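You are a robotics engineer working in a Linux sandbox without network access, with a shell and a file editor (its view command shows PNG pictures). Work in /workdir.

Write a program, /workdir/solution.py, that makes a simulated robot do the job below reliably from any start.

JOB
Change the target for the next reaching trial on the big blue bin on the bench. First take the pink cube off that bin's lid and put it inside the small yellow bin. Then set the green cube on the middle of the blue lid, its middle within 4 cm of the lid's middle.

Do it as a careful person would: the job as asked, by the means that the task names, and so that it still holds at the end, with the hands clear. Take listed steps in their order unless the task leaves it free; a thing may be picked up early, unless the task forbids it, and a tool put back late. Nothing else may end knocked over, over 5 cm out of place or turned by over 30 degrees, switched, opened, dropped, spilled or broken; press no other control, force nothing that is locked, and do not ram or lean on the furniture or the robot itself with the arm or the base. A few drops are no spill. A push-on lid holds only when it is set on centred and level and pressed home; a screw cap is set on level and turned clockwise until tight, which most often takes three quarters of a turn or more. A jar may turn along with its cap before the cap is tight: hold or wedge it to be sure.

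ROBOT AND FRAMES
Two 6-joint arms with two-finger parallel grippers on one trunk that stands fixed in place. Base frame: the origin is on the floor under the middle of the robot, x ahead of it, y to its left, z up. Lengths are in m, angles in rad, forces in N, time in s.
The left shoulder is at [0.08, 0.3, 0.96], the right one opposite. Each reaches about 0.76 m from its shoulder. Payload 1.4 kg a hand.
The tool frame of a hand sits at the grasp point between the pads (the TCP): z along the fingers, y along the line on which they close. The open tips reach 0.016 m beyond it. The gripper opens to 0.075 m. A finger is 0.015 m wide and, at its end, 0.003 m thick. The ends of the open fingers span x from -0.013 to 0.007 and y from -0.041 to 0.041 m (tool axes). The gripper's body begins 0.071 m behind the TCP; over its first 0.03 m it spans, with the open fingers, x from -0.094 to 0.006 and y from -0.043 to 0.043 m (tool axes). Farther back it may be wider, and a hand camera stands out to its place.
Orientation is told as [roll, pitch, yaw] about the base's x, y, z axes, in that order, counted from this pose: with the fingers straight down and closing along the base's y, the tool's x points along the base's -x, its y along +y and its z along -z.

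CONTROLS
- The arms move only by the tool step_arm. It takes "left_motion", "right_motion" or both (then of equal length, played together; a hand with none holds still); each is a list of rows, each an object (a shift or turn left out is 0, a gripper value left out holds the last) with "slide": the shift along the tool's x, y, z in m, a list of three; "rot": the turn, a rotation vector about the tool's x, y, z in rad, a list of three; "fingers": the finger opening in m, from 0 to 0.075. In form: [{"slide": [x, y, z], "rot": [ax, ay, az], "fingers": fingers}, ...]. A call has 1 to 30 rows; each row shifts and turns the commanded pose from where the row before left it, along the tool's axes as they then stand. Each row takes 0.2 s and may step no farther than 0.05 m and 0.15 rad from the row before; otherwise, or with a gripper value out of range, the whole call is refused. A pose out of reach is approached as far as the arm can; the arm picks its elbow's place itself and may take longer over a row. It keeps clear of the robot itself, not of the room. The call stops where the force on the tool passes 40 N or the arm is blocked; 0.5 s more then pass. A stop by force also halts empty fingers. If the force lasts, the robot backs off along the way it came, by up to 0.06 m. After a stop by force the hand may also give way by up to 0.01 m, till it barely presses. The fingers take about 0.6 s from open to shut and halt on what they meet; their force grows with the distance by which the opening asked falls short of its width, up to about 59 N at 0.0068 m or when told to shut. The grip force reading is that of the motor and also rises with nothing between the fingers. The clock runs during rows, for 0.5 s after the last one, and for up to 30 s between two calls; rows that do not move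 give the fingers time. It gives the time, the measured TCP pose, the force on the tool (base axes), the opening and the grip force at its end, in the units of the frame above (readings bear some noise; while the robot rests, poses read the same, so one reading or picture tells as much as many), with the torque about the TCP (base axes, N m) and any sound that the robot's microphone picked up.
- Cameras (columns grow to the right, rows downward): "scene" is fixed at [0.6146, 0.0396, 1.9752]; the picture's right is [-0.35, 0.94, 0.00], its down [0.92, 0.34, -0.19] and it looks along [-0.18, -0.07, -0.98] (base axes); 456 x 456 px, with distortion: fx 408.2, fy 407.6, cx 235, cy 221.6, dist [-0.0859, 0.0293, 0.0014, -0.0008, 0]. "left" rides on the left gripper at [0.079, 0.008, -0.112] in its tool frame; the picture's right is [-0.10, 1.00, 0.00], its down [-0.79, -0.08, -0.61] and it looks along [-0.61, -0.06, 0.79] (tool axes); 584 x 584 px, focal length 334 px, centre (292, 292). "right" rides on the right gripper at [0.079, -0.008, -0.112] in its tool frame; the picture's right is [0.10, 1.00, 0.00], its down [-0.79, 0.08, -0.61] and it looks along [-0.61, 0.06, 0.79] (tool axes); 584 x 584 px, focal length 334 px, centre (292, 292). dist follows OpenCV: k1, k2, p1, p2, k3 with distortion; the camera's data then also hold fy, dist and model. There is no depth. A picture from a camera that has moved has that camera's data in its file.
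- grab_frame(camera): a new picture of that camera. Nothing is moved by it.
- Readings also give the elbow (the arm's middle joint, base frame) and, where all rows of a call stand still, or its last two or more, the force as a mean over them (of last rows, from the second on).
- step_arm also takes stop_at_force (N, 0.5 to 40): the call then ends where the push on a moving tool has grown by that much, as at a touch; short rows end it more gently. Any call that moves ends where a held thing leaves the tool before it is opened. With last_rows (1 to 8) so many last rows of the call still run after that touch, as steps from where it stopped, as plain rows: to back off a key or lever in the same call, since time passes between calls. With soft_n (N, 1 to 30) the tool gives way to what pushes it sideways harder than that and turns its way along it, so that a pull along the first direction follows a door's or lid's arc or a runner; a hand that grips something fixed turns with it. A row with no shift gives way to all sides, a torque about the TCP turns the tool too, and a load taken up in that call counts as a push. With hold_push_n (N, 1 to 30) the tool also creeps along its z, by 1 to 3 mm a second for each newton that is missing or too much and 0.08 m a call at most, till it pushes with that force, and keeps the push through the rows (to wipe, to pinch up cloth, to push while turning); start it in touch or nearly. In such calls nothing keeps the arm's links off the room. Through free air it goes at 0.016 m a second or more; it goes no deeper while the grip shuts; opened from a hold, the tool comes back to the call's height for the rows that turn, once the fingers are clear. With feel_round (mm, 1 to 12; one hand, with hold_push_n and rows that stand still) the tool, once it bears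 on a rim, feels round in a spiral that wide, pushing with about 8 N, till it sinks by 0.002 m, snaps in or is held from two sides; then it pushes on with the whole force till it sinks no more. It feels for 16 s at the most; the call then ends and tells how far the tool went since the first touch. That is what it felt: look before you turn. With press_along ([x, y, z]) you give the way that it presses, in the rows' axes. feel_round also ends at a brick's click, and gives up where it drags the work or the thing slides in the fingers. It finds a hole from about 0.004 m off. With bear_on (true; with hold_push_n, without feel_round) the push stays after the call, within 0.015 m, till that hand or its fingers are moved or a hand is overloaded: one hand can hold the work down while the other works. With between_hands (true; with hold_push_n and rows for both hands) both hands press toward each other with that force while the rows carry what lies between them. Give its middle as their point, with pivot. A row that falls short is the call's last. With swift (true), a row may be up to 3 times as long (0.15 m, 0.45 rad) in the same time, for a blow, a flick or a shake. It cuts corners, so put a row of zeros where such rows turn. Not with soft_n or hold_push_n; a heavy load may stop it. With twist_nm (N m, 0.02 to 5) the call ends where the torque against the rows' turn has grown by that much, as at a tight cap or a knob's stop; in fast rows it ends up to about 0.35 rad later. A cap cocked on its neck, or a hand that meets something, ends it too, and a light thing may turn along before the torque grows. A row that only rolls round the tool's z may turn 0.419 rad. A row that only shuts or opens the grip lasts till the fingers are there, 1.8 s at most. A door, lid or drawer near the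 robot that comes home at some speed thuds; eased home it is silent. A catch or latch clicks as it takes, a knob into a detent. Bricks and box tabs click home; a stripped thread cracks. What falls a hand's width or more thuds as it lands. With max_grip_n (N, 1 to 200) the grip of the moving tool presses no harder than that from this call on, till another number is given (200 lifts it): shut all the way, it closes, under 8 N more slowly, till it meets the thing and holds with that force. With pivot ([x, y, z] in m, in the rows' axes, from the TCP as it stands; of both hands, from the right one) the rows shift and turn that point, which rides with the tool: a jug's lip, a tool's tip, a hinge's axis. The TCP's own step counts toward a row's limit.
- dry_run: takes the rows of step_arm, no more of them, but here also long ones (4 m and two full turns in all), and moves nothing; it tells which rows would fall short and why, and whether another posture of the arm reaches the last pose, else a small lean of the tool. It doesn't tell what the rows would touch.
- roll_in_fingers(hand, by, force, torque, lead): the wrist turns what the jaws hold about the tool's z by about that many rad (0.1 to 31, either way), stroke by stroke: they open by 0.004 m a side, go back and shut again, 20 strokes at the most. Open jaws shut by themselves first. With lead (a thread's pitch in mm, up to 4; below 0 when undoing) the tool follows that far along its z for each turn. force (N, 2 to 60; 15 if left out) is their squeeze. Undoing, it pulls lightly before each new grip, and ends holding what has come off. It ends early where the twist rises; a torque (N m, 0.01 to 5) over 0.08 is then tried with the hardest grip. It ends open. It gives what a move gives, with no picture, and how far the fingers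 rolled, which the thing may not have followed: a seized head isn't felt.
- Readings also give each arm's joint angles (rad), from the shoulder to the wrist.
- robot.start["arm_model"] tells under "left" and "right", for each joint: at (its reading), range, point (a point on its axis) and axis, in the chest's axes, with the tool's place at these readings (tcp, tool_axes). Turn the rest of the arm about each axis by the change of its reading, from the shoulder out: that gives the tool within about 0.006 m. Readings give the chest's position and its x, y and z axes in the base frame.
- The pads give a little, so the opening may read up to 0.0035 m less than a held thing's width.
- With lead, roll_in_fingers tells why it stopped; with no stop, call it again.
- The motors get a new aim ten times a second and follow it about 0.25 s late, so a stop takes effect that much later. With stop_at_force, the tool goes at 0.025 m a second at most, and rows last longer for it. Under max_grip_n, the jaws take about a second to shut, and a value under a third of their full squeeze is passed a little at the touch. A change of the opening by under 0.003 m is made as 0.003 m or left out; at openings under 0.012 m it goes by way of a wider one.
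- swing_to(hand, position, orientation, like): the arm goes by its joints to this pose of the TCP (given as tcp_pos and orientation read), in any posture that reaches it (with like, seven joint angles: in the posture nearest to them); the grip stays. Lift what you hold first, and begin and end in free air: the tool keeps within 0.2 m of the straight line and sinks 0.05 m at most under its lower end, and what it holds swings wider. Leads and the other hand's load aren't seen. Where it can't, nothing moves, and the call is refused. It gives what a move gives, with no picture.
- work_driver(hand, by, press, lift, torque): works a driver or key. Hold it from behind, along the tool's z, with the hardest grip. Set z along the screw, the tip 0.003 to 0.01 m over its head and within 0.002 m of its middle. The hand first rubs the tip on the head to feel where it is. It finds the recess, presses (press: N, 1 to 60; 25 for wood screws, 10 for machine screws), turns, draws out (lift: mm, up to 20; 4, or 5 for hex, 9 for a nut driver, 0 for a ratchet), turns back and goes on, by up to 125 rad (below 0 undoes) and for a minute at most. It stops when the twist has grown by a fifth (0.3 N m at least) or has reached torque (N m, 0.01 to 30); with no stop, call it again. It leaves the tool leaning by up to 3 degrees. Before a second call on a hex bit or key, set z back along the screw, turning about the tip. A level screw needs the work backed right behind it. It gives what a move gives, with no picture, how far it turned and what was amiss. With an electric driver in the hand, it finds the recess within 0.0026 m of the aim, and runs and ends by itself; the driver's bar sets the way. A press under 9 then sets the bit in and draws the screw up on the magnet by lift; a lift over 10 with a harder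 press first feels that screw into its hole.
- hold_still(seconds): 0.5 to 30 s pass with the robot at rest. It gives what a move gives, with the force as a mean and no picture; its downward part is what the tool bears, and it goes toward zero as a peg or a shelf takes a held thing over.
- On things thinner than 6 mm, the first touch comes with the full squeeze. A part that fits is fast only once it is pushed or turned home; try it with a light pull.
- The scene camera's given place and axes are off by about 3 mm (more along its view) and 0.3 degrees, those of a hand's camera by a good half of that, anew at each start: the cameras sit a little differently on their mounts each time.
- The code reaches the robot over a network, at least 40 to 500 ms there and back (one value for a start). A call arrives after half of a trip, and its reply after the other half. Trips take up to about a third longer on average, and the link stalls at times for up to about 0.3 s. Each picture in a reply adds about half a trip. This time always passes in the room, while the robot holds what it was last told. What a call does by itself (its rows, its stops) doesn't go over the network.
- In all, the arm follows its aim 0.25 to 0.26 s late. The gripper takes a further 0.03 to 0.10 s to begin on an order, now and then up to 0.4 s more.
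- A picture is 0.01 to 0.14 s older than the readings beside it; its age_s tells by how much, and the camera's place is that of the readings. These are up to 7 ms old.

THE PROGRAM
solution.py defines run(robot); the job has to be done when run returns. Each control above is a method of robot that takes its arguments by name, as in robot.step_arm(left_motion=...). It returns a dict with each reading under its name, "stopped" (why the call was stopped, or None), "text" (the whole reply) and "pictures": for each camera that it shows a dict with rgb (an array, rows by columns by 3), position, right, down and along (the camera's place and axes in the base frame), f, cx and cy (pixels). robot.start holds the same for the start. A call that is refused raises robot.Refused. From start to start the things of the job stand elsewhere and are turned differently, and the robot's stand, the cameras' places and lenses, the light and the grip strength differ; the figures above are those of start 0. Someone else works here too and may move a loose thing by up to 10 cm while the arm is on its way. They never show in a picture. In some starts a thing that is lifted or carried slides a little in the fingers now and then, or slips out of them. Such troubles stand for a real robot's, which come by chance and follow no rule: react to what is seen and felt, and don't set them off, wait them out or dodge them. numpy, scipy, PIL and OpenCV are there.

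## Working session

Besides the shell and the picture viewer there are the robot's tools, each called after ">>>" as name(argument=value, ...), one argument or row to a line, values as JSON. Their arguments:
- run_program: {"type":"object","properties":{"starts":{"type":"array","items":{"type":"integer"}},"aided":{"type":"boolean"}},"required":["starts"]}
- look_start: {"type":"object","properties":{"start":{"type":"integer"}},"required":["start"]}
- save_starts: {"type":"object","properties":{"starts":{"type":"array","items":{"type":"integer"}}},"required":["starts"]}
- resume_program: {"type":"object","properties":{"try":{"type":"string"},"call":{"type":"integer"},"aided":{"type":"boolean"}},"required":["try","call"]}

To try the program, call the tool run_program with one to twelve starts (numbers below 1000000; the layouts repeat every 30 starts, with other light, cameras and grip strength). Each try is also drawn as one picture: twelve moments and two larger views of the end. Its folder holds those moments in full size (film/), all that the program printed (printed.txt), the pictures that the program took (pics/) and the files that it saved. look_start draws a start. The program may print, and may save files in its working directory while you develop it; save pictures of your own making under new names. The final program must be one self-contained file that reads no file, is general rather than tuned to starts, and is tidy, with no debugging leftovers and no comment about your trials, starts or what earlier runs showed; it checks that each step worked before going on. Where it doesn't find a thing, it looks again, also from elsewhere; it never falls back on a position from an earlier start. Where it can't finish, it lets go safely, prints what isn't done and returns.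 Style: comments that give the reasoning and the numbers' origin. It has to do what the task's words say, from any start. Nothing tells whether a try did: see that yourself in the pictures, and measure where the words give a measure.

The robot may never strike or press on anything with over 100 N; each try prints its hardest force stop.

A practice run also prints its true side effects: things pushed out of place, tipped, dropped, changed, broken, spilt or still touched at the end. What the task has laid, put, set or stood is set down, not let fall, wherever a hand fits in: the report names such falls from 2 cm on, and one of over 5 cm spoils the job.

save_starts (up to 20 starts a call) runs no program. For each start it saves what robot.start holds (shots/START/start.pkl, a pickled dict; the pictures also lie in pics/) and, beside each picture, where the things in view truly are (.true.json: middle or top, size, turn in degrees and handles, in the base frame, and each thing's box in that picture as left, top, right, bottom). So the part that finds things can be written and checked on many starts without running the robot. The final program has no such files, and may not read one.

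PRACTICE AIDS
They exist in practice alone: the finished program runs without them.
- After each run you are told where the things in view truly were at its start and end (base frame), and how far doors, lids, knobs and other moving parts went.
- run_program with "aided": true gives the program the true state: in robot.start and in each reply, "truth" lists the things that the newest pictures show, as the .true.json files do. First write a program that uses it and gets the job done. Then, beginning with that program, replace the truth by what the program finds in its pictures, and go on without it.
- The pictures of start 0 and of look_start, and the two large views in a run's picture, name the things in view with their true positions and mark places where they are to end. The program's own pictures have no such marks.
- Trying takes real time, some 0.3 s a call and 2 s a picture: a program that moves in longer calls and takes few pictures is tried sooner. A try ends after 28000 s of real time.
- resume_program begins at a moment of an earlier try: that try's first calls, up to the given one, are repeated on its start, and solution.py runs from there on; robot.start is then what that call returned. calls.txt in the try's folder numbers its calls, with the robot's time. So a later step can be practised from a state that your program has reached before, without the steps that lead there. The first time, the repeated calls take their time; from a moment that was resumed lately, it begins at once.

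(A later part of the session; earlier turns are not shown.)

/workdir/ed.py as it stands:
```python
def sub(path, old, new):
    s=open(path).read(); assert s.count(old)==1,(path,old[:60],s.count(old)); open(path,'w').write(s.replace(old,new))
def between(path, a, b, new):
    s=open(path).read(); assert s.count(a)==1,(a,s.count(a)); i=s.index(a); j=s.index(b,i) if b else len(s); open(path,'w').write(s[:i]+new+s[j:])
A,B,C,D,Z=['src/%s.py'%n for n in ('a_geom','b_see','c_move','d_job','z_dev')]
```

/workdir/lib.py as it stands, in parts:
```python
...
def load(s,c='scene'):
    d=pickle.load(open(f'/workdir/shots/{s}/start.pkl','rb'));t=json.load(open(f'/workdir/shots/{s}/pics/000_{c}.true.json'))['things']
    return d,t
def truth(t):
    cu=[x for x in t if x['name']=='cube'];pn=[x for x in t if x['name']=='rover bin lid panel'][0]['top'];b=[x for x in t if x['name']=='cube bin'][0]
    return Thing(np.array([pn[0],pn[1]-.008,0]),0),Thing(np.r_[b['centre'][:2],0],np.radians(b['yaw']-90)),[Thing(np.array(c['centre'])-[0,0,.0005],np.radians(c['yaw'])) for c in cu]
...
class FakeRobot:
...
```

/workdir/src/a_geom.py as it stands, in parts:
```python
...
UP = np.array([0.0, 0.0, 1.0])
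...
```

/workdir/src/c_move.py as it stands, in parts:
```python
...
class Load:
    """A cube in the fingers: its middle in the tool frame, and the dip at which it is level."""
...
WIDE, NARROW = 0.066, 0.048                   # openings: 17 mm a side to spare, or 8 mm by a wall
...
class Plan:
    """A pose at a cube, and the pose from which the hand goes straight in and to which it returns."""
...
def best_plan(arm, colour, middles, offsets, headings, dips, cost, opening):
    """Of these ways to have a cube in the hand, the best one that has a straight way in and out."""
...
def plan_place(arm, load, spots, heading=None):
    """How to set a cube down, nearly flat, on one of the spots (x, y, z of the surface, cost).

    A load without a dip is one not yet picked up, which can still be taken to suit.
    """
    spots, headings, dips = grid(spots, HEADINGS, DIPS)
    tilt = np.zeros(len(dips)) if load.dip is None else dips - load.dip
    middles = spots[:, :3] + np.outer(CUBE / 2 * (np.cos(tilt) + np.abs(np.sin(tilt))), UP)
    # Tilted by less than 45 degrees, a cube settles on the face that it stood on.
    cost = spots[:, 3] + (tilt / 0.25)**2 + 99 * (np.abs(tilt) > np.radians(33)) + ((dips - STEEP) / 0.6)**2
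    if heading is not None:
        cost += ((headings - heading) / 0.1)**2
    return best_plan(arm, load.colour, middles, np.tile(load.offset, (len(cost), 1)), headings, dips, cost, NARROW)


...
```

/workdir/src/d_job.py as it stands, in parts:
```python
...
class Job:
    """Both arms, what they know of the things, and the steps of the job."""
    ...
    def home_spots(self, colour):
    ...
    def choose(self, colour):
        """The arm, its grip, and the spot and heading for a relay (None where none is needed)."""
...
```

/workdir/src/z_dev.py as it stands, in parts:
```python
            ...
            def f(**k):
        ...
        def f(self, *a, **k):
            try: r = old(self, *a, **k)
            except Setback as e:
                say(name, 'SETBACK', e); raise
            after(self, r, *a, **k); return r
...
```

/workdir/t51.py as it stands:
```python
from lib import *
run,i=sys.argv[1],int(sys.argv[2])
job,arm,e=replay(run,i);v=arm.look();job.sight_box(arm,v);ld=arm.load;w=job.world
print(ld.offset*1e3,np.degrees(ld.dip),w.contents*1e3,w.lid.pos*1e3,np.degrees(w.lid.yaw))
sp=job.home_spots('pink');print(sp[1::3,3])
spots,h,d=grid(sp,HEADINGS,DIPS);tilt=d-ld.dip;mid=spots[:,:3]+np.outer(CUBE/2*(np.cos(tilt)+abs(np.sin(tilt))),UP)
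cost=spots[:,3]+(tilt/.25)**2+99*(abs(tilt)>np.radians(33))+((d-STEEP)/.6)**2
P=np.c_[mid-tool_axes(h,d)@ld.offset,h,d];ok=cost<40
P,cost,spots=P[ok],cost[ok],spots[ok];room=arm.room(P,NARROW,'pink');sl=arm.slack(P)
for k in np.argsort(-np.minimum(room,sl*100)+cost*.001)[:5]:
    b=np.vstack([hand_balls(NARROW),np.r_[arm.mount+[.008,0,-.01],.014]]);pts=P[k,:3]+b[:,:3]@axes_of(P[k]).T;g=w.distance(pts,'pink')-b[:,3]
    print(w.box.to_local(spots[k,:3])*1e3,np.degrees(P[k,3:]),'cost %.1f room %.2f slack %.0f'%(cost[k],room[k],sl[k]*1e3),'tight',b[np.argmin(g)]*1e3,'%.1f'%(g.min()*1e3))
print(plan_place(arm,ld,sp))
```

```bash
cd /workdir && python - <<'E'
from ed import *
sub(C,'''    return best_plan(arm, load.colour, middles, np.tile(load.offset, (len(cost), 1)), headings, dips, cost, NARROW)
''','''    offsets = np.tile(load.offset, (len(cost), 1))
    best = Plan()
    # Only where the fingertips would stand out below the cube is it let go from a few millimetres up.
    for extra, height in zip((0, 2, 6), (0.0, 0.005, 0.010)):
        if best.cost > 2 * extra:
            plan = best_plan(arm, load.colour, middles + height * UP, offsets, headings, dips, cost + extra, NARROW)
            best = min(best, plan, key=lambda p: p.cost)
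    return best
''')
E
python t51.py 016_start61 20 | tail -2; python t51.py 016_start81 13 | tail -2
cat > t52.py <<'E'
from lib import *
for s in range(30):
    d,t=load(s);T,Bx,C=truth(t);job=Job(FakeRobot(d));w=job.world;w.lid,w.box=T,Bx
    top=sorted([c for c in C if c.pos[2]>1],key=lambda c:-c.pos[1]);w.cubes=dict(pink=top[0],green=top[1])
    w.contents=np.array([[-.06,.03,.779],[-.06,-.03,.779],[0,-.03,.779],[.01,-.02,.779]])
    t0=time.time();a,g,r=job.choose('pink');t1=time.time()-t0
    o=[]
    for dip in (34,42,50):
      for off in ([-2,0,8],[5,0,-4],[-10,0,18],[8,0,25]):
        p=plan_place(job.arms[0],Load('pink',np.array(off)/1e3,np.radians(dip)),job.home_spots('pink'))
        o.append('%4.1f'%p.cost)
    print(s,a.side[0],'%.1f'%g.cost,'R' if r else '-','%.1fs'%t1,*o)
E
python t52.py
```

```text
[ 60.   0. 764.] [15. 36.] cost 0.6 room 0.16 slack 110 tight [  3. -26.  13.   3.] 1.5
Plan(cost=np.float64(5.533067665855635), pose=array([0.7, 0.3, 0.8, 0.2, 1. ]), standoff=array([0.6, 0.3, 0.9, 0.2, 1. ]), opening=0.048, cube=array([0.7, 0.3, 0.8]))
[-12.  12. 764.] [80. 60.] cost 11.1 room 0.16 slack 32 tight [  3. -26.  13.   3.] 1.4
Plan(cost=inf, pose=None, standoff=None, opening=0.066, cube=None)
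Still running in the background as job /tmp/bash_jobs.1000/acbdfc37af1f (pid 6049).
```

```bash
cat /tmp/bash_jobs.1000/acbdfc37af1f/stdout | tail -50; ls /tmp/bash_jobs.1000/acbdfc37af1f/; cat /tmp/bash_jobs.1000/acbdfc37af1f/rc; cd /workdir; cat t52.py
```

```text
[ 60.   0. 764.] [15. 36.] cost 0.6 room 0.16 slack 110 tight [  3. -26.  13.   3.] 1.5
Plan(cost=np.float64(5.533067665855635), pose=array([0.7, 0.3, 0.8, 0.2, 1. ]), standoff=array([0.6, 0.3, 0.9, 0.2, 1. ]), opening=0.048, cube=array([0.7, 0.3, 0.8]))
[-12.  12. 764.] [80. 60.] cost 11.1 room 0.16 slack 32 tight [  3. -26.  13.   3.] 1.4
Plan(cost=inf, pose=None, standoff=None, opening=0.066, cube=None)
pid
stderr
stdout
waiter
from lib import *
for s in range(30):
    d,t=load(s);T,Bx,C=truth(t);job=Job(FakeRobot(d));w=job.world;w.lid,w.box=T,Bx
    top=sorted([c for c in C if c.pos[2]>1],key=lambda c:-c.pos[1]);w.cubes=dict(pink=top[0],green=top[1])
    w.contents=np.array([[-.06,.03,.779],[-.06,-.03,.779],[0,-.03,.779],[.01,-.02,.779]])
    t0=time.time();a,g,r=job.choose('pink');t1=time.time()-t0
    o=[]
    for dip in (34,42,50):
      for off in ([-2,0,8],[5,0,-4],[-10,0,18],[8,0,25]):
        p=plan_place(job.arms[0],Load('pink',np.array(off)/1e3,np.radians(dip)),job.home_spots('pink'))
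        o.append('%4.1f'%p.cost)
    print(s,a.side[0],'%.1f'%g.cost,'R' if r else '-','%.1fs'%t1,*o)cat: /tmp/bash_jobs.1000/acbdfc37af1f/rc: No such file or directory
```

```bash
cd /workdir; cat build.sh; wc -l src/*.py; cat src/d_job.py
```

```text
#!/bin/bash
cd /workdir
cat src/a_geom.py src/b_see.py src/c_move.py src/d_job.py > solution.py
[ "$1" = dev ] && { cat src/z_dev.py; python modes.py "${2:-{\}}"; } >> solution.py
python -c "import ast;ast.parse(open('/workdir/solution.py').read())"; wc -l solution.py
  181 src/a_geom.py
  432 src/b_see.py
  379 src/c_move.py
   59 src/collect.py
  383 src/d_job.py
  110 src/z_dev.py
 1544 total


# ---------------------------------------------------------------- the job

GRIP_FORCE = 12.0    # N: ample for a cube of a few grams, and gentle on it
STEPS = {"pink": "putting the pink cube into the yellow bin", "green": "setting the green cube on the lid's middle"}
MIDDLE_WITHIN = 0.027  # the 4 cm asked for, less what the scene camera may be off by

# For the left arm (mirrored for the right): out of the scene camera's way, and places higher
# than the lid from which to look over the lid and down at the bench.
PARK = np.array([0.27, 0.45, 1.12, np.radians(30), STEEP])
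LOOKOUTS = np.array([[0.33, 0.24, 1.22, np.radians(-5), np.radians(40)],
                     [0.34, 0.08, 1.22, np.radians(-30), np.radians(40)],
                     [0.29, 0.30, 1.08, np.radians(0), np.radians(72)],
                     [0.44, 0.30, 1.10, np.radians(0), np.radians(66)],
                     [0.30, 0.36, 1.08, np.radians(25), np.radians(70)]])


class Job:
    """Both arms, what they know of the things, and the steps of the job."""

    def __init__(self, robot):
        self.robot, self.world = robot, World()
        self.arms = [Arm(robot, side, self.world) for side in ("left", "right")]
        self.left_to_do = ["pink", "green"]
        self.scene = None
        self.attempt = None  # the arm and the pose that it is making for

    # ---- finding things

    def park(self, but=None):
        for arm in self.arms:
            goal = PARK * [1, arm.sign, 1, arm.sign, 1]
            if arm is not but and stride(arm.where() - goal) > 0.03:
                arm.travel(goal)

    def read_scene(self, picture):
        """Find both bins in the fixed camera's picture; tell whether it showed them."""
        self.scene = View(picture)
        lid = find_lid(self.scene)
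        self.world.lid = lid or self.world.lid
        box = find_box(self.scene, self.world.lid) if self.world.lid else None
        if box is not None:
            # From above, the two ends look much alike. The hand's camera tells them apart later.
            self.world.box = Thing(box.pos, wrap(box.yaw, np.pi))
        return lid is not None and box is not None

    def survey(self):
        """Find both bins: with the fixed camera or, failing that, with the hands' cameras."""
        self.park()
        for _ in range(3):
            if self.read_scene(self.robot.grab_frame(camera="scene")["pictures"]["scene"]):
                break
        self.world.lid = self.world.lid or fit_lid([view for _, view in self.look_around(LOOKOUTS[:2])])
        if self.world.lid is None:
            raise Setback("The blue bin is not to be seen.")
        if self.world.box is None and not any(self.sight_box(*seen) for seen in self.look_around()):
            raise Setback("The yellow bin is not to be seen.")

    def look_around(self, lookouts=LOOKOUTS):
        """Yield an arm and its picture from one lookout after the other."""
        for arm in self.arms:
            self.park(but=arm)
            for lookout in lookouts:
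                pose = lookout * [1, arm.sign, 1, arm.sign, 1]
                if np.isfinite(arm.strain(pose[None], arm.opening)[0]):
                    arm.travel(pose)
                    yield arm, arm.look()

    def look_into_box(self, arm):
        """From above the yellow bin, where a held cube doesn't hide the bin's front end."""
        box = self.world.box
        back, swing, dip = grid([0.03, 0.05, 0.08], np.radians([0, -12, 12]), np.radians([60, 55, 50]))
        poses = np.c_[box.to_base(np.outer(back, [-1, 0, 0]) + 1.03 * UP), wrap(box.yaw, np.pi) + swing, dip]
        cost = arm.strain(poses, arm.opening) + back / 0.04 + np.abs(swing) / 0.2 + (STEEP - dip) / 0.1
        cost += shortfall(arm.room(poses, arm.opening, gap=TRAVEL_GAP), 1.2, 0.1)
        if np.isfinite(cost.min()):
            arm.travel(poses[np.argmin(cost)])
            yield arm, arm.look()

    def spot(self, colour):
        """Look for a cube in the scene picture: on the lid, then near where it last was."""
        view, world = self.scene, self.world
        places = [(view.cover([world.lid.to_base(lid_ring(0.035, LID_Z + CUBE / 2))]), LID_Z)]
        last = world.cubes.get(colour)
        if last is not None:
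            # A cube that has fallen rolls a hand's width or two.
            around = block([-0.25, -0.25, 0], [0.25, 0.25, 0]) + np.r_[last.pos[:2], BENCH_Z]
            near = view.cover([around]) > view.hidden
            if colour == "green":  # a pale green cube of the yellow bin's own would be mistaken for it
                near &= view.cover([world.box.to_base(part) for part in YELLOW_BIN], 3) == 0
            places.append((near, BENCH_Z))
        for region, z in places:
            middle = spot_cube(view, colour, region, z + CUBE / 2)
            if middle is not None:
                middle[2] = world.floor_under(middle) + CUBE / 2
                return Thing(middle, last.yaw if last else world.lid.yaw)
        return None

    def locate(self, colour):
        """Find a cube: with the fixed camera or, failing that, with the hands' cameras."""
        last, cube = self.world.cubes.get(colour), self.spot(colour)
        if cube is not None:
            self.world.cubes[colour] = cube
            return
        # The walls or the blue bin may hide the yellow bin's floor from the scene camera.
        first = self.look_into_box(self.arms[0]) if last is not None and self.in_box(last.pos) else []
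        if not any(self.search_cube(*seen, colour) for seen in itertools.chain(first, self.look_around())):
            raise Setback(f"The {colour} cube is not to be seen.")

    def sight_lid(self, arm, view, cube=None):
        """Learn the hand's error from the lid's edge, and from a cube if one is given."""
        lid = Target(self.world.lid, BLUE_BIN, lid_outline(view, self.world.lid), (0.004, 0.004, 1e-4, 0.005, 0.3))
        twist, shift = fit_hand_view(view, arm.where()[:3], [lid, cube] if cube else [lid])
        if cube:  # close to a cube the fingers may hide most of the lid's edge
            fits = cube.share > 0.7 and (lid.share > 0.5 or len(lid.outline) < 30)
        else:
            fits = lid.share > 0.6
        if not (fits and arm.plausible(twist, shift)):
            return False
        arm.learn(twist, shift)
        return True

    def fit_cube(self, arm, view, colour, mask, guess, doubt):
        """Measure a standing cube that is within about `doubt` of the guess; tell whether it fits."""
        # A mask's border is good to a pixel. A turn looks much like its mirror image, so the
        # fit keeps near the turn that is known.
        cube = Target(guess, [CUBE_POINTS], cube_outline(view, mask), (doubt, doubt, 0.001, 0.15, 1.0))
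        hand, view.hidden = view.hidden, view.hidden | view.cover([guess.to_base(CUBE_POINTS)], 8) | dilate(mask, 5)
        fits = len(cube.outline) > 30 and self.sight_lid(arm, view, cube)
        view.hidden = hand
        if fits:
            self.world.cubes[colour] = cube.thing
        return fits

    def sight_cube(self, arm, view, colour):
        """Measure a cube where it is expected; tell whether it shows there at all."""
        cube = self.world.cubes[colour]
        near = view.cover([cube.to_base(CORNERS * 0.06)])
        # At 0.25 m, the 6 degrees by which the hand may be off come to 26 mm; the scene camera adds 15 mm.
        masks = [mask for mask in cube_patches(view, colour, near)
                 if np.linalg.norm(view.project(cube.pos)[0] - pixels_of(mask).mean(0))
                 < 0.045 * view.focal[0] / np.linalg.norm(cube.pos - view.pos)]
        return any(self.fit_cube(arm, view, colour, mask, cube, 0.005) for mask in masks) or bool(masks)

    def search_cube(self, arm, view, colour):
        """Find a cube anywhere in a hand's picture; tell whether it is there."""
        world = self.world
        last = world.cubes.get(colour, world.lid)
        found = [(mask, place_by_size(view, mask)) for mask in cube_patches(view, colour)]
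        for mask, middle in sorted(found, key=lambda patch: np.linalg.norm(patch[1] - last.pos)):
            rest = np.r_[middle[:2], world.floor_under(middle) + CUBE / 2]
            stands = abs(middle[2] - rest[2]) < 0.015 + 0.15 * np.linalg.norm(middle - view.pos)
            # The yellow bin has greenish cubes of its own, and far along the bench lie other things.
            foreign = colour == "green" and self.in_box(rest) or np.linalg.norm((rest - last.pos)[:2]) > 0.45
            if stands and not foreign:
                if self.fit_cube(arm, view, colour, mask, Thing(rest, last.yaw), 0.05):
                    return True
        return False

    def sight_box(self, arm, view, search=True):
        """Measure the yellow bin and what lies in it, where it is expected or else anywhere."""
        world = self.world
        for mask in blobs(yellow_mask(view) > view.hidden, 3000)[:2]:
            outline = box_outline(view, mask)
            guesses = [(world.box, (0.01, 0.01, 1e-4, 0.05, 0.3))] if world.box else []
            if search:
                # The near end may be out of the picture, so the bin may lie nearer than its pixels.
                middle = np.median(view.on_level(pixels_of(mask)[::20], BOX_LIP_Z), axis=0) * [1, 1, 0]
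                ahead = view.axes[:, 2] * [1, 1, 0]
                guesses += [(Thing(middle - short * ahead, arm.where()[3] + by), (0.04, 0.04, 1e-4, 0.2, 0.3))
                            for by in (0, 0.5, -0.5, np.pi, np.pi / 2, -np.pi / 2) for short in (0.05, 0)]
            for guess, spread in guesses:
                box = Target(guess, YELLOW_BIN, outline, spread)
                twist, shift = fit_hand_view(view, arm.where()[:3], [box])
                if box.share > 0.82 and len(outline) > 80 and arm.plausible(twist, shift):
                    view.correct(arm.where()[:3], twist, shift)
                    arm.learn(twist, shift)
                    world.box = box.thing
                    world.contents = np.vstack([world.contents, box_contents(view, box.thing)])
                    return True
        return False

    # ---- where the cubes go: rows of x, y, z of the surface, and a cost

    def in_box(self, point):
        return self.world.floor_under(point) == BOX_FLOOR_Z

    def is_home(self, colour):
        middle = self.world.cubes[colour].pos
        if colour == "pink":
            return self.in_box(middle)
        return middle[2] > LID_Z and np.linalg.norm((middle - self.world.lid.pos)[:2]) < MIDDLE_WITHIN

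    def free(self, colour, points, costs):
        """Those spots that leave a cube's width and a finger's to other cubes."""
        others = [cube.pos for name, cube in self.world.cubes.items() if name != colour]
        others = np.vstack([self.world.box.to_base(self.world.contents), *others, np.zeros(3)])
        gap = cKDTree(others).query(points + CUBE / 2 * UP)[0]
        return np.c_[points, costs + shortfall(gap, 0.05, 0.008)]

    def home_spots(self, colour):
        if colour == "pink":
            # Along the bin's middle line, best toward its low end: the hand then clears the back wall.
            x, y = grid(np.arange(-0.06, 0.07, 0.012), [-0.012, 0, 0.012])
            floor = np.c_[x, y, np.full(len(x), BOX_FLOOR_Z)]
            return self.free(colour, self.world.box.to_base(floor), ((x - 0.04) / 0.06)**2 + (y / 0.02)**2)
        # The middle, or a little short of it where the arm is at full stretch.
        short = np.array([0, 0.006, 0.012])
        return self.free(colour, self.world.lid.pos + np.outer(short, [-1, 0, 0]) + LID_Z * UP, (short / 0.008)**2)

    def spots_near(self, colour, middle):
        x, y = grid(*[[-0.02, 0, 0.02]] * 2)
        points = middle + np.c_[x, y, np.full(9, -CUBE / 2)]
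        return self.free(colour, points, (x**2 + y**2) / 0.02**2)

    def choose(self, colour):
        """The arm, its grip, and the spot and heading for a relay (None where none is needed)."""
        cube, lid = self.world.cubes[colour], self.world.lid
        homes = {arm: plan_place(arm, Load(colour, GRIP_OFFSET, None), self.home_spots(colour)) for arm in self.arms}
        taker = min(self.arms, key=lambda arm: homes[arm].cost)
        if np.isinf(homes[taker].cost):
            raise Setback(f"No arm reaches the {colour} cube's place.")
        giver, = [arm for arm in self.arms if arm is not taker]
        dip = min(homes[taker].pose[4], STEEP)
        direct = plan_grip(taker, colour, cube, dip)
        grip = plan_grip(giver, colour, cube, STEEP) if direct.cost > 3 else Plan()
        if grip.cost + 1 < direct.cost:
            # The other arm first brings the cube to the near corner of the lid, which both reach.
            x, y = grid([-0.12, -0.10, -0.08], taker.sign * np.arange(0.07, 0.23, 0.03))
            spots = self.free(colour, lid.pos + np.c_[x, y, np.full(len(x), LID_Z)], np.zeros(len(x)))
            cost, spot, heading = plan_relay(colour, giver, grip.pose[4], taker, dip, spots)
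            if cost + 1 < direct.cost:
                return giver, grip, (spot, heading)
        if np.isinf(direct.cost):
            raise Setback(f"No arm reaches the {colour} cube.")
        return taker, direct, None

    # ---- picking up and setting down

    def pick(self, arm, colour, plan):
        """Look at the cube from the standoff, plan anew for what is seen, take it and lift it."""
        cubes = self.world.cubes
        if abs(arm.opening - plan.opening) > 0.004:
            arm.set_fingers(plan.opening)
        self.attempt = arm, plan.pose
        arm.travel(plan.standoff)
        if not self.sight_cube(arm, arm.look(), colour) or np.linalg.norm(cubes[colour].pos - plan.cube) > 0.03:
            raise Setback(f"The {colour} cube is not where it was seen.")
        # What the picture has taught about the hand's error changes what the arm can reach.
        plan = plan_grip(arm, colour, cubes[colour], plan.pose[4], plan.pose[3], [plan.opening])
        if np.isinf(plan.cost):
            raise Setback(f"The {arm.side} arm can't reach the {colour} cube.")
        if stride(arm.where() - plan.standoff) > 0.025:
            arm.travel(plan.standoff)
        self.close_in(arm, colour, plan)
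        offset = arm.true_axes().T @ (cubes[colour].pos - arm.where()[:3]) * [1, 0, 1]
        arm.set_fingers(0.0, max_grip_n=GRIP_FORCE)
        if not holds_cube(arm.opening):
            if arm.opening > CUBE:  # gripped across its edges
                cubes[colour].yaw = arm.where()[3] + np.pi / 4
            self.let_go(arm, plan)
            raise Setback(f"The fingers didn't get the {colour} cube by its faces.")
        arm.load = Load(colour, offset, arm.where()[4])
        arm.follow([plan.standoff], step=0.01)

    def close_in(self, arm, colour, plan):
        """Bring the open fingers round the cube, looking again halfway and there."""
        def pose(share):
            moved = np.r_[self.world.cubes[colour].pos - plan.cube, 0, 0]
            return plan.pose + moved + share * (plan.standoff - plan.pose)

        def look_again():
            if arm.sees(arm.where(), self.world.cubes[colour].pos):
                if not self.sight_cube(arm, arm.look(), colour) or stride(pose(0) - plan.pose) > 0.018:
                    arm.follow([plan.standoff], step=0.01)
                    raise Setback(f"The {colour} cube is no longer before the fingers.")
        arm.follow([pose(0.035 / np.linalg.norm((plan.standoff - plan.pose)[:3]))], step=0.008)
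        look_again()
        arm.settle(pose(0))
        look_again()
        if stride(arm.where() - pose(0)) > 0.005:
            arm.settle(pose(0))

    def let_go(self, arm, plan):
        arm.load = None
        arm.set_fingers(plan.opening)
        arm.follow([plan.standoff], step=0.01)

    def measure_box(self, arm):
        self.world.contents = np.zeros((0, 3))
        if not any(self.sight_box(*seen) for seen in itertools.chain(self.look_into_box(arm), self.look_around())):
            raise Setback("The hands don't see the yellow bin.")

    def place(self, arm, spots, heading=None):
        """Set the held cube down on one of the spots that the function `spots` gives."""
        load, measured = arm.load, False
        boxed = self.in_box(spots()[0, :3])
        for _ in range(5):
            if boxed and not measured:
                self.measure_box(arm)
            plan = plan_place(arm, load, spots(), heading)
            if np.isinf(plan.cost):
                raise Setback(f"The {arm.side} arm can't set the {load.colour} cube down there.")
            self.attempt = arm, plan.pose
            if measured and stride(arm.where() - plan.standoff) < 0.04:
                break
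            arm.travel(plan.standoff)
            heading = plan.pose[3]
            measured = self.sight_box(arm, arm.look(), search=False) if boxed else self.sight_lid(arm, arm.look())
            if not measured and not boxed:
                self.read_scene(self.robot.grab_frame(camera="scene")["pictures"]["scene"])
        else:
            raise Setback(f"The place for the {load.colour} cube doesn't stay where it is seen.")
        way = plan.standoff - plan.pose
        arm.follow([plan.standoff] * boxed + [plan.pose + way * 0.025 / np.linalg.norm(way[:3])], step=0.01)
        # The cube may have slid on the way down.
        arm.look()
        arm.lower(np.r_[plan.cube - axes_of(plan.pose) @ load.offset, plan.pose[3:]])
        middle = arm.where()[:3] + arm.true_axes() @ load.offset
        middle[2] = self.world.floor_under(middle) + CUBE / 2
        self.world.cubes[load.colour] = Thing(middle, plan.pose[3])
        self.let_go(arm, plan)

    def carry(self, colour):
        """Bring a cube to its place, or to where the other arm can take it from."""
        arm, grip, relay = self.choose(colour)
        self.park(but=arm)
        self.pick(arm, colour, grip)
        if relay is None:
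            self.place(arm, lambda: self.home_spots(colour))
        else:
            self.place(arm, lambda: relay[0], relay[1])
        self.attempt = None

    def put_back(self):
        """After a setback, whatever is still held goes back to where it was taken from."""
        for arm in self.arms:
            if arm.load:
                colour = arm.load.colour
                self.place(arm, lambda: self.spots_near(colour, self.world.cubes[colour].pos))

    def step(self):
        """Look, and make the next move that the job needs; tell whether it is done."""
        self.put_back()
        self.survey()
        self.left_to_do = ["pink", "green"]
        for colour in ("green", "pink"):
            cube = self.spot(colour)
            if cube is not None:
                self.world.cubes[colour] = cube
        for colour in ("pink", "green"):
            self.locate(colour)
            if not self.is_home(colour):
                self.carry(colour)
                return False
            self.left_to_do.remove(colour)
        self.park()
        return True

    def attend(self, action):
        """Do an action. If it meets a setback, say so, and shun that way of doing it next time."""
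        try:
            return action()
        except (Setback, self.robot.Refused) as why:
            print(why)
            if self.attempt:
                arm, pose = self.attempt
                arm.shunned.append(pose)
                self.attempt = None
            return False


def run(robot):
    job = Job(robot)
    job.read_scene(robot.start["pictures"]["scene"])
    # An undisturbed job takes up to five rounds.
    if any(job.attend(job.step) for _ in range(14)):
        print("Done: the pink cube is in the yellow bin and the green one on the middle of the lid.")
        return
    for action in (job.put_back, job.put_back, job.put_back, job.park):
        job.attend(action)
    print("Not done:", "; ".join(STEPS[colour] for colour in job.left_to_do) or "moving the hands clear")
```

```bash
ps aux | grep -v grep | grep -E "python|t52" ; cd /workdir; cat src/c_move.py
```

```text
# ---------------------------------------------------------------- moving
# A pose is (x, y, z, heading, dip) of the TCP where it truly is; the fingers close level.

TIP_GAP, BODY_GAP = 0.005, 0.013  # wanted gaps; a 3 degree error moves the camera by 8 mm
LEAST_ROOM = 0.35                 # no pose is used that keeps less than this share of those gaps
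TRAVEL_GAP = 0.028                # under way the arm strays by a centimetre, and the bins are light
LEAST_SLACK = 0.005               # nearer to full stretch than this, the elbow doesn't come to rest
FOREARM_RADIUS = 0.045


class Setback(Exception):
    """A step did not work out. The job goes on from a new look."""


@dataclass
class World:
    """What has been seen so far."""
    lid: Thing = None
    box: Thing = None
    cubes: dict = field(default_factory=dict)
    contents: np.ndarray = field(default_factory=lambda: np.zeros((0, 3)))  # in the yellow bin's frame

    def distance(self, points, but=None):
        """Distance from each point to the nearest thing, leaving out the cube of one colour."""
        found = [points[..., 2] - BENCH_Z]
        if self.lid is None:  # until it is found, it may stand anywhere on its side of the bench
            found.append(block_distance(points, [0.35, -1, 0], [2, 0.2, RIM_Z]))
        else:
            found.append(lid_distance(self.lid, points))
        if self.box is not None:
            found.append(box_distance(self.box, points))
            if len(self.contents):
                found.append(cKDTree(self.box.to_base(self.contents)).query(points)[0] - CUBE / 2)
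        for colour, cube in self.cubes.items():
            if colour != but:
                found.append(block_distance(cube.to_local(points), -CUBE / 2, CUBE / 2))
        return np.minimum.reduce(found)

    def floor_under(self, point):
        """Height of the surface on which a thing at this point lies or would land."""
        if point[2] > LID_Z - 0.05 and beyond_lid_edge(self.lid.to_local(point)) < 0:
            return LID_Z
        if self.box is not None and (np.abs(self.box.to_local(point)[:2]) < BOX_HALF).all():
            return BOX_FLOOR_Z
        return BENCH_Z


@dataclass
class Load:
    """A cube in the fingers: its middle in the tool frame, and the dip at which it is level."""
    colour: str
    offset: np.ndarray
    dip: float


def axes_of(pose):
    return tool_axes(pose[..., 3], pose[..., 4])


def stride(step):
    """Length of a change of pose; a radian counts as 0.25 m, the length of the hand."""
    return np.linalg.norm(step * [1, 1, 1, 0.25, 0.25], axis=-1)


def shortfall(value, wanted, scale):
    """A cost that is 0 from the wanted value on, and 1 where `scale` is missing."""
    return (np.maximum(wanted - value, 0) / scale)**2


class Arm:
    """One arm: where its hand truly is, what it holds, and how it gets about."""

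    def __init__(self, robot, side, world):
        self.robot, self.side, self.world = robot, side, world
        self.sign = 1 if side == "left" else -1
        self.kinematics = Kinematics(robot.start, side)
        self.twist, self.shift = np.zeros(3), np.zeros(3)  # the true hand against its reading
        self.load = None
        self.shunned = []  # poses at which a step has gone wrong
        self.note(robot.start)
        self.aim = self.tcp, self.axes  # the commanded pose, from which the rows count
        self.mount = self.axes.T @ (robot.start["pictures"][side]["position"] - self.tcp)

    def note(self, reply):
        self.tcp = np.array(reply[self.side + "_tcp_pos"], float)
        turned = Rotation.from_euler("xyz", reply[self.side + "_orientation"]).as_matrix()
        self.axes = turned @ np.diag([-1.0, 1.0, -1.0])
        self.opening = reply[self.side + "_opening"]

    def true_axes(self):
        return turn(self.twist) @ self.axes

    def where(self):
        return np.r_[self.tcp + self.shift, heading_dip(self.true_axes())]

    def as_read(self, pose):
        return pose[..., :3] - self.shift, turn(-self.twist) @ axes_of(pose)

    def slack(self, pose):
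        return self.kinematics.slack(*self.as_read(pose))

    def room(self, pose, opening, but=None, offset=None, gap=0.0):
        """The narrowest gap to anything, as a share of the wanted gap; `offset` adds a held cube."""
        camera = np.r_[self.mount + [0.008, 0, -0.010], 0.014]  # its housing, behind the lens
        balls = np.vstack([hand_balls(opening), camera])
        wanted = np.r_[[TIP_GAP] * 4, [BODY_GAP] * (len(balls) - 4)]
        if offset is not None:
            balls, wanted = np.vstack([balls, np.r_[offset, 0.02]]), np.r_[wanted, TIP_GAP]
        points = pose[..., None, :3] + np.einsum("...ij,kj->...ki", axes_of(pose), balls[:, :3])
        hand = ((self.world.distance(points, but) - balls[:, 3]) / np.maximum(wanted, gap)).min(-1)
        forearm = np.linspace(*self.kinematics.solve(*self.as_read(pose))[2:], 6)
        return np.minimum(hand, (self.world.distance(forearm, but).min(0) - FOREARM_RADIUS) / max(BODY_GAP, gap))

    def strain(self, pose, opening, but=None, offset=None):
        """Cost of poses that are tight, near the end of the reach or shunned; infinite where impossible."""
        slack = self.slack(pose)
        cost, able = np.full(slack.shape, np.inf), slack > LEAST_SLACK
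        room = self.room(pose[able], opening, but, offset)
        cost[able] = np.where(room < LEAST_ROOM, np.inf, shortfall(room, 1.3, 0.3))
        shun = sum(2.5 * np.exp(-(stride(pose - other) / 0.05)**2) for other in self.shunned)
        return cost + shortfall(slack, 0.015, 0.006) + shun

    def sees(self, pose, cube):
        """Whether from these poses the camera sees the upper half of a cube over the lid's rim."""
        camera = pose[..., :3] + axes_of(pose) @ self.mount
        return lid_distance(self.world.lid, np.linspace(camera, cube, 24)).min(0) > 0.003

    def send(self, rows, **options):
        """Play rows, 30 a call; tell why they were stopped, if they were, and raise where the cube is lost."""
        for first in range(0, len(rows), 30):
            reply = self.robot.step_arm(**{self.side + "_motion": rows[first:first + 30]}, **options)
            self.note(reply)
            if reply["stopped"] or "out of reach" in reply["text"]:
                self.aim = self.tcp, self.axes
            if self.load and not holds_cube(self.opening):
                colour, self.load = self.load.colour, None
                self.world.cubes[colour] = Thing(self.where()[:3], 0.0)
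                raise Setback(f"The {colour} cube slipped out of the fingers.")
            if reply["stopped"] or "leant on" in reply["text"]:
                return reply["stopped"] or "It leant on something."
        return None

    def play(self, corners, step, trim):
        """Go straight from corner to corner, easing in and out so that the soft joints don't swing.

        The arm rests off its aim; `trim` is the share of that error which is taken to last.
        """
        poses = [self.where()]
        for corner in corners:
            count = int(max(np.ceil(stride(corner - poses[-1]) / step), 3))
            t = np.linspace(0, 1, count + 1)[1:, None]
            poses.extend(poses[-1] + t * t * (3 - 2 * t) * (corner - poses[-1]))
        places, axes = self.as_read(np.array(poses))
        p, R = self.aim
        lag = np.r_[p - self.tcp, rotvec(R @ self.axes.T)]
        # Friction explains 12 mm at most; to aim farther off would only press on something.
        lag *= min(trim, 0.012 / max(np.linalg.norm(lag[:3]), 1e-6))
        offsets = np.linspace(np.r_[p - places[0], rotvec(R @ axes[0].T)], lag, len(poses))
        rows = []
        for place, axis, offset in list(zip(places, axes, offsets))[1:]:
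            next_p, next_R = place + offset[:3], turn(offset[3:]) @ axis
            rows.append({"slide": (R.T @ (next_p - p)).tolist(), "rot": rotvec(R.T @ next_R).tolist()})
            p, R = next_p, next_R
        self.aim = p, R
        return self.send(rows + [{}])

    def follow(self, corners, step=0.02, trim=0.0):
        """Play a way. A hand that is stopped, or ends far off, backs away, for it has met something.

        Far off is twice the centimetre by which the soft joints may rest below their aim.
        """
        start = self.where()
        stopped = self.play(corners, step, trim)
        if stopped or stride(self.where() - corners[-1]) > 0.022:
            here, way = self.where(), np.vstack([start, corners])
            leg = np.argmin(np.linalg.norm(np.linspace(way[:-1], way[1:], 30)[..., :3] - here[:3], axis=-1).min(0))
            back = way[leg] - way[leg + 1]
            self.play([here + back * 0.03 / max(stride(back), 0.03) + np.r_[0.01 * UP, 0, 0]], 0.01, 0.0)
            self.aim = self.tcp, self.axes  # in free air the hand is where it is aimed
            raise Setback(f"The {self.side} arm didn't get where it was sent. {stopped or ''}")

    def settle(self, pose):
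        """Go the last centimetres to a pose, and take out what the joints' friction leaves."""
        for _ in range(3):
            self.follow([pose], step=0.006, trim=0.8)
            if stride(self.where() - pose) < 0.004:
                break

    def lower(self, pose):
        """Lower the held cube to a pose, or until it stands: the soft arm then stays above its aim."""
        for _ in range(2):
            height = self.tcp[2]
            if self.play([pose], 0.006, 0.8) or self.where()[2] < pose[2] + 0.004 or self.tcp[2] > height - 0.002:
                break

    def travel(self, goal):
        """Go to a pose by the shortest of many two-corner ways that stays clear and in reach."""
        start = self.where()
        if stride(goal - start) < 0.003:
            return
        shoulder = self.kinematics.foot
        ways = []
        # The corners lie at some share of the straight way, raised over its ends (or not: -1), drawn
        # toward the shoulder, and with the fingers leaning flatter. The first way is the straight one.
        for shares, level, pull, lean in itertools.product(
                [(0.33, 0.67), (0, 1), (0, 0.6), (0.4, 1), (0.75, 1), (0, 0.25)],
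                [-1, -0.02, 0, 0.025, 0.06, 0.12], [0, 0.06, 0.15, 0.3], [0, -0.2]):
            corners = start + np.array(shares)[:, None] * (goal - start)
            corners[:, 2] = np.maximum(corners[:, 2], max(start[2], goal[2]) + level)
            corners[:, :2] += pull * (shoulder[:2] - corners[:, :2])
            corners[:, 4] += lean
            ways.append([start, *corners, goal])
        ways = np.array(ways)
        poses = np.linspace(ways[:, :-1], ways[:, 1:], 12, axis=2).reshape(len(ways), -1, 5)
        lengths = stride(np.diff(ways, axis=1))
        colour, offset = (self.load.colour, self.load.offset) if self.load else (None, None)
        room, slack = self.room(poses, self.opening, colour, offset, TRAVEL_GAP), self.slack(poses)
        tight = shortfall(room, 1.0, 0.2) + shortfall(slack, 0.015, 0.005)
        cost = lengths.sum(1) + (tight * np.repeat(lengths, 12, axis=1)).sum(1) / 12
        # A way may be as tight as its ends, which are given, but no tighter.
        cost[room.min(1) < min(0.6, room[0, 0], room[0, -1]) - 0.1] = np.inf
        cost[slack.min(1) < min(LEAST_SLACK, slack[0, 0], slack[0, -1]) - 0.002] = np.inf
        best = int(np.argmin(cost))
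        if np.isinf(cost[best]):
            raise Setback(f"The {self.side} arm has no clear way.")
        self.follow([goal] if best == 0 else ways[best, 1:][lengths[best] > 1e-4])

    def set_fingers(self, opening, **options):
        self.send([{"fingers": opening}, {}, {}], **options)

    def look(self):
        """A picture from the hand at rest, its camera put where it is known to truly be."""
        for _ in range(4):  # the picture shows the last readings' pose only once the arm rests
            view = View(self.robot.grab_frame(camera=self.side)["pictures"][self.side])
            if np.linalg.norm(view.pos - self.tcp - self.axes @ self.mount) < 0.002:
                break
            self.note(self.robot.hold_still(seconds=0.5))
        view.hidden = self.cover(view, hand_parts(self.opening), 9)
        if self.load:
            self.measure_load(view)
        view.correct(self.tcp, self.twist, self.shift)
        return view

    def cover(self, view, parts, grow=0):
        return view.cover([part @ self.axes.T + self.tcp for part in parts], grow)

    def measure_load(self, view):
        """See where the held cube sits, for it may have slid; it then counts as part of the hand."""
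        load, hand = self.load, view.hidden

        def cube(grow):
            return self.cover(view, [CUBE_POINTS @ tool_axes(0.0, load.dip) + load.offset], grow)
        # Between the fingers the cube is in deep shade. What stands out beyond them tells enough.
        between = block([-0.094, -0.02, -0.071], [0, 0.02, 0.012])
        view.hidden = self.cover(view, hand_parts(self.opening) + [between], 1)
        region = self.cover(view, [load.offset + CORNERS * 0.035]) > view.hidden
        # The yellow bin's glow takes the cube's colour away, but it still differs from what is round it.
        score = cube_score(view, load.colour)
        levels = (np.median(score[cube(0) > 0]) + np.percentile(score[region > cube(20)], [75, 95])) / 2
        for mask in (mask for level in levels for mask in cube_patches(view, load.colour, region, min(level, 0))):
            offset = fit_held_cube(view, mask, self.tcp, self.axes, load.offset, load.dip)
            if offset is not None and np.linalg.norm(offset - GRIP_OFFSET) < 0.04:
                load.offset = offset
                break
        view.hidden = hand | cube(12)

    def plausible(self, twist, shift):
        """Whether the hand can be off by this much more: in all, by 8 degrees and 25 mm at most."""
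        return np.linalg.norm(self.twist + twist) < np.radians(8) and abs(self.shift[2] + shift[2]) < 0.025

    def learn(self, twist, shift):
        self.twist, self.shift = rotvec(turn(twist) @ turn(self.twist)), self.shift + shift


def holds_cube(opening):
    """Whether the jaws hold a cube by its faces. The pads give 3.5 mm; gripped askew it is 36 to 44 mm wide."""
    return 0.022 < opening < 0.036


# ---------------------------------------------------------------- planning
# Costs are sums of (deviation / what is tolerable)^2. Below 3 a way is good; no grip that costs 12 is tried.

HEADINGS, DIPS = np.radians(np.arange(-90, 91, 5)), np.radians(np.arange(24, 89, 2))
GRIP_OFFSET = np.array([-0.002, 0.0, 0.008])  # the cube's middle between the pads
STEEP = np.radians(60)                        # a dip at which the hand is well clear of the surface
WIDE, NARROW = 0.066, 0.048                   # openings: 17 mm a side to spare, or 8 mm by a wall


@dataclass
class Plan:
    """A pose at a cube, and the pose from which the hand goes straight in and to which it returns."""
    cost: float = np.inf
    pose: np.ndarray = None
    standoff: np.ndarray = None
    opening: float = WIDE
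    cube: np.ndarray = None


def grid(*values):
    """All combinations of the values' rows."""
    picks = np.meshgrid(*[np.arange(len(v)) for v in values], indexing="ij")
    return [np.asarray(v)[pick.ravel()] for v, pick in zip(values, picks)]


def best_plan(arm, colour, middles, offsets, headings, dips, cost, opening):
    """Of these ways to have a cube in the hand, the best one that has a straight way in and out."""
    poses = np.c_[middles - np.einsum("nij,nj->ni", tool_axes(headings, dips), offsets), headings, dips]
    fair = np.flatnonzero(cost < 12)
    cost = cost[fair] + arm.strain(poses[fair], opening, colour)
    order = [i for i in np.argsort(cost)[:120:3] if np.isfinite(cost[i])]
    if not order:
        return Plan()
    pick, rise, lean = grid(order, np.radians([30, 40, 50, 60, 70, 85]), np.radians([0, -6, -12, -20]))
    cost, pick = cost[pick], fair[pick]
    poses, middles = poses[pick], middles[pick]
    # Below the lid the standoff is higher than the yellow bin, wherever that may have been pushed.
    length = 0.07 if middles[0, 2] > LID_Z else 0.15
    back = np.c_[-np.cos(rise) * np.cos(poses[:, 3]), -np.cos(rise) * np.sin(poses[:, 3]), np.sin(rise)]
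    standoffs = poses + np.c_[length * back, np.zeros(len(back)), lean]
    line = np.linspace(poses + 0.02 / length * (standoffs - poses), standoffs, round(length / 0.014))
    cost = (cost + arm.strain(line, opening, colour, GRIP_OFFSET).mean(0) + ((rise - 1.0) / 0.5)**2
            + (lean / 0.25)**2 + 5 * ~arm.sees(standoffs, middles))
    best = np.argmin(cost)
    return Plan(cost[best], poses[best], standoffs[best], opening, middles[best])


def plan_grip(arm, colour, cube, dip, heading=None, openings=(WIDE, NARROW)):
    """How to take a cube by two faces, at a dip near that at which it will be set down."""
    # Near the end of the reach the cube is taken nearer the fingertips, which still cover 14 mm of it.
    offsets = [GRIP_OFFSET + np.array([x, 0, z]) / 1000 for x in range(0, 13, 4) for z in range(-3, 16, 3)]
    offsets, headings, dips = grid(offsets, HEADINGS, DIPS)
    cost = ((wrap(headings - cube.yaw, np.pi / 2) / 0.2)**2 + ((dips - dip) / 0.3)**2
            + (((offsets - GRIP_OFFSET) / [0.007, 1, 0.005])**2).sum(1))
    if heading is not None:
        cost += ((headings - heading) / 0.3)**2
    middles = np.tile(cube.pos, (len(cost), 1))
    best = Plan()
    # The narrow opening costs extra, and is only tried where the wide one does badly.
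    for extra, opening in zip((0, 2), openings):
        if best.cost > 2 * extra:
            plan = best_plan(arm, colour, middles, offsets, headings, dips, cost + extra, opening)
            best = min(best, plan, key=lambda p: p.cost)
    return best


def plan_place(arm, load, spots, heading=None):
    """How to set a cube down, nearly flat, on one of the spots (x, y, z of the surface, cost).

    A load without a dip is one not yet picked up, which can still be taken to suit.
    """
    spots, headings, dips = grid(spots, HEADINGS, DIPS)
    tilt = np.zeros(len(dips)) if load.dip is None else dips - load.dip
    middles = spots[:, :3] + np.outer(CUBE / 2 * (np.cos(tilt) + np.abs(np.sin(tilt))), UP)
    # Tilted by less than 45 degrees, a cube settles on the face that it stood on.
    cost = spots[:, 3] + (tilt / 0.25)**2 + 99 * (np.abs(tilt) > np.radians(33)) + ((dips - STEEP) / 0.6)**2
    if heading is not None:
        cost += ((headings - heading) / 0.1)**2
    offsets = np.tile(load.offset, (len(cost), 1))
    best = Plan()
    # Only where the fingertips would stand out below the cube is it let go from a few millimetres up.
    for extra, height in zip((0, 2, 6), (0.0, 0.005, 0.010)):
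        if best.cost > 2 * extra:
            plan = best_plan(arm, load.colour, middles + height * UP, offsets, headings, dips, cost + extra, NARROW)
            best = min(best, plan, key=lambda p: p.cost)
    return best


def plan_relay(colour, giver, giver_dip, taker, taker_dip, spots):
    """Cost, spot and heading at which one arm best sets a cube down for the other to take."""
    spot, headings, dips = grid(spots, HEADINGS, DIPS)
    poses = np.c_[spot[:, :3] + CUBE / 2 * UP - tool_axes(headings, dips) @ GRIP_OFFSET, headings, dips]
    give, take = [(arm.strain(poses, WIDE, colour) + ((dips - dip) / 0.25)**2).reshape(len(spots), -1, len(DIPS)).min(2)
                  for arm, dip in ((giver, giver_dip), (taker, taker_dip))]
    skew = (wrap(HEADINGS[:, None] - HEADINGS, np.pi / 2) / 0.2)**2
    cost = spots[:, 3:] + give + (take[:, None] + skew).min(2)
    i, j = np.unravel_index(np.argmin(cost), cost.shape)
    return cost[i, j], spots[i:i + 1], HEADINGS[j]
```

```bash
for i in $(seq 1 40); do [ -f /tmp/bash_jobs.1000/acbdfc37af1f/rc ] && break; sleep 5; done; tail -32 /tmp/bash_jobs.1000/acbdfc37af1f/stdout | cut -c1-150
```

```text
[ 60.   0. 764.] [15. 36.] cost 0.6 room 0.16 slack 110 tight [  3. -26.  13.   3.] 1.5
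Plan(cost=np.float64(5.533067665855635), pose=array([0.7, 0.3, 0.8, 0.2, 1. ]), standoff=array([0.6, 0.3, 0.9, 0.2, 1. ]), opening=0.048, cube=array([
[-12.  12. 764.] [80. 60.] cost 11.1 room 0.16 slack 32 tight [  3. -26.  13.   3.] 1.4
Plan(cost=inf, pose=None, standoff=None, opening=0.066, cube=None)
```

```bash
kill -- -$(cat /tmp/bash_jobs.1000/acbdfc37af1f/pid); cd /workdir; ./build.sh dev; cat > t53.py <<'E'
from lib import *
for s in (0,1,7,13):
    d,t=load(s);T,Bx,C=truth(t);job=Job(FakeRobot(d));w=job.world;w.lid,w.box=T,Bx
    top=sorted([c for c in C if c.pos[2]>1],key=lambda c:-c.pos[1]);w.cubes=dict(pink=top[0],green=top[1])
    w.contents=np.array([[-.06,.03,.779],[-.06,-.03,.779],[0,-.03,.779],[.01,-.02,.779]])
    t0=time.time();a,g,r=job.choose('pink');t1=time.time()-t0
    o=[]
    for dip in (34,50):
      for off in ([-2,0,8],[-10,0,18]):
        t0=time.time();p=plan_place(job.arms[0],Load('pink',np.array(off)/1e3,np.radians(dip)),job.home_spots('pink'))
        o.append('%4.1f(%.1fs)'%(p.cost,time.time()-t0))
    print(s,a.side[0],'%.1f'%g.cost,'R' if r else '-','%.1fs'%t1,*o,flush=True)
E
timeout 400 python t53.py
```

```text
1487 solution.py
0 r 1.0 R 3.7s  6.2(2.8s)  9.4(2.2s)  2.3(1.7s)  3.0(1.7s)
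1 r 8.8 R 2.6s  7.1(2.4s) 10.7(1.6s)  4.1(2.6s)  8.6(2.8s)
7 r 8.6 R 2.9s  6.7(2.5s) 11.2(1.7s)  3.4(1.6s)  7.5(2.9s)
13 r 8.5 R 2.9s  6.8(2.3s) 11.6(1.6s)  3.4(1.6s)  7.9(3.1s)
```

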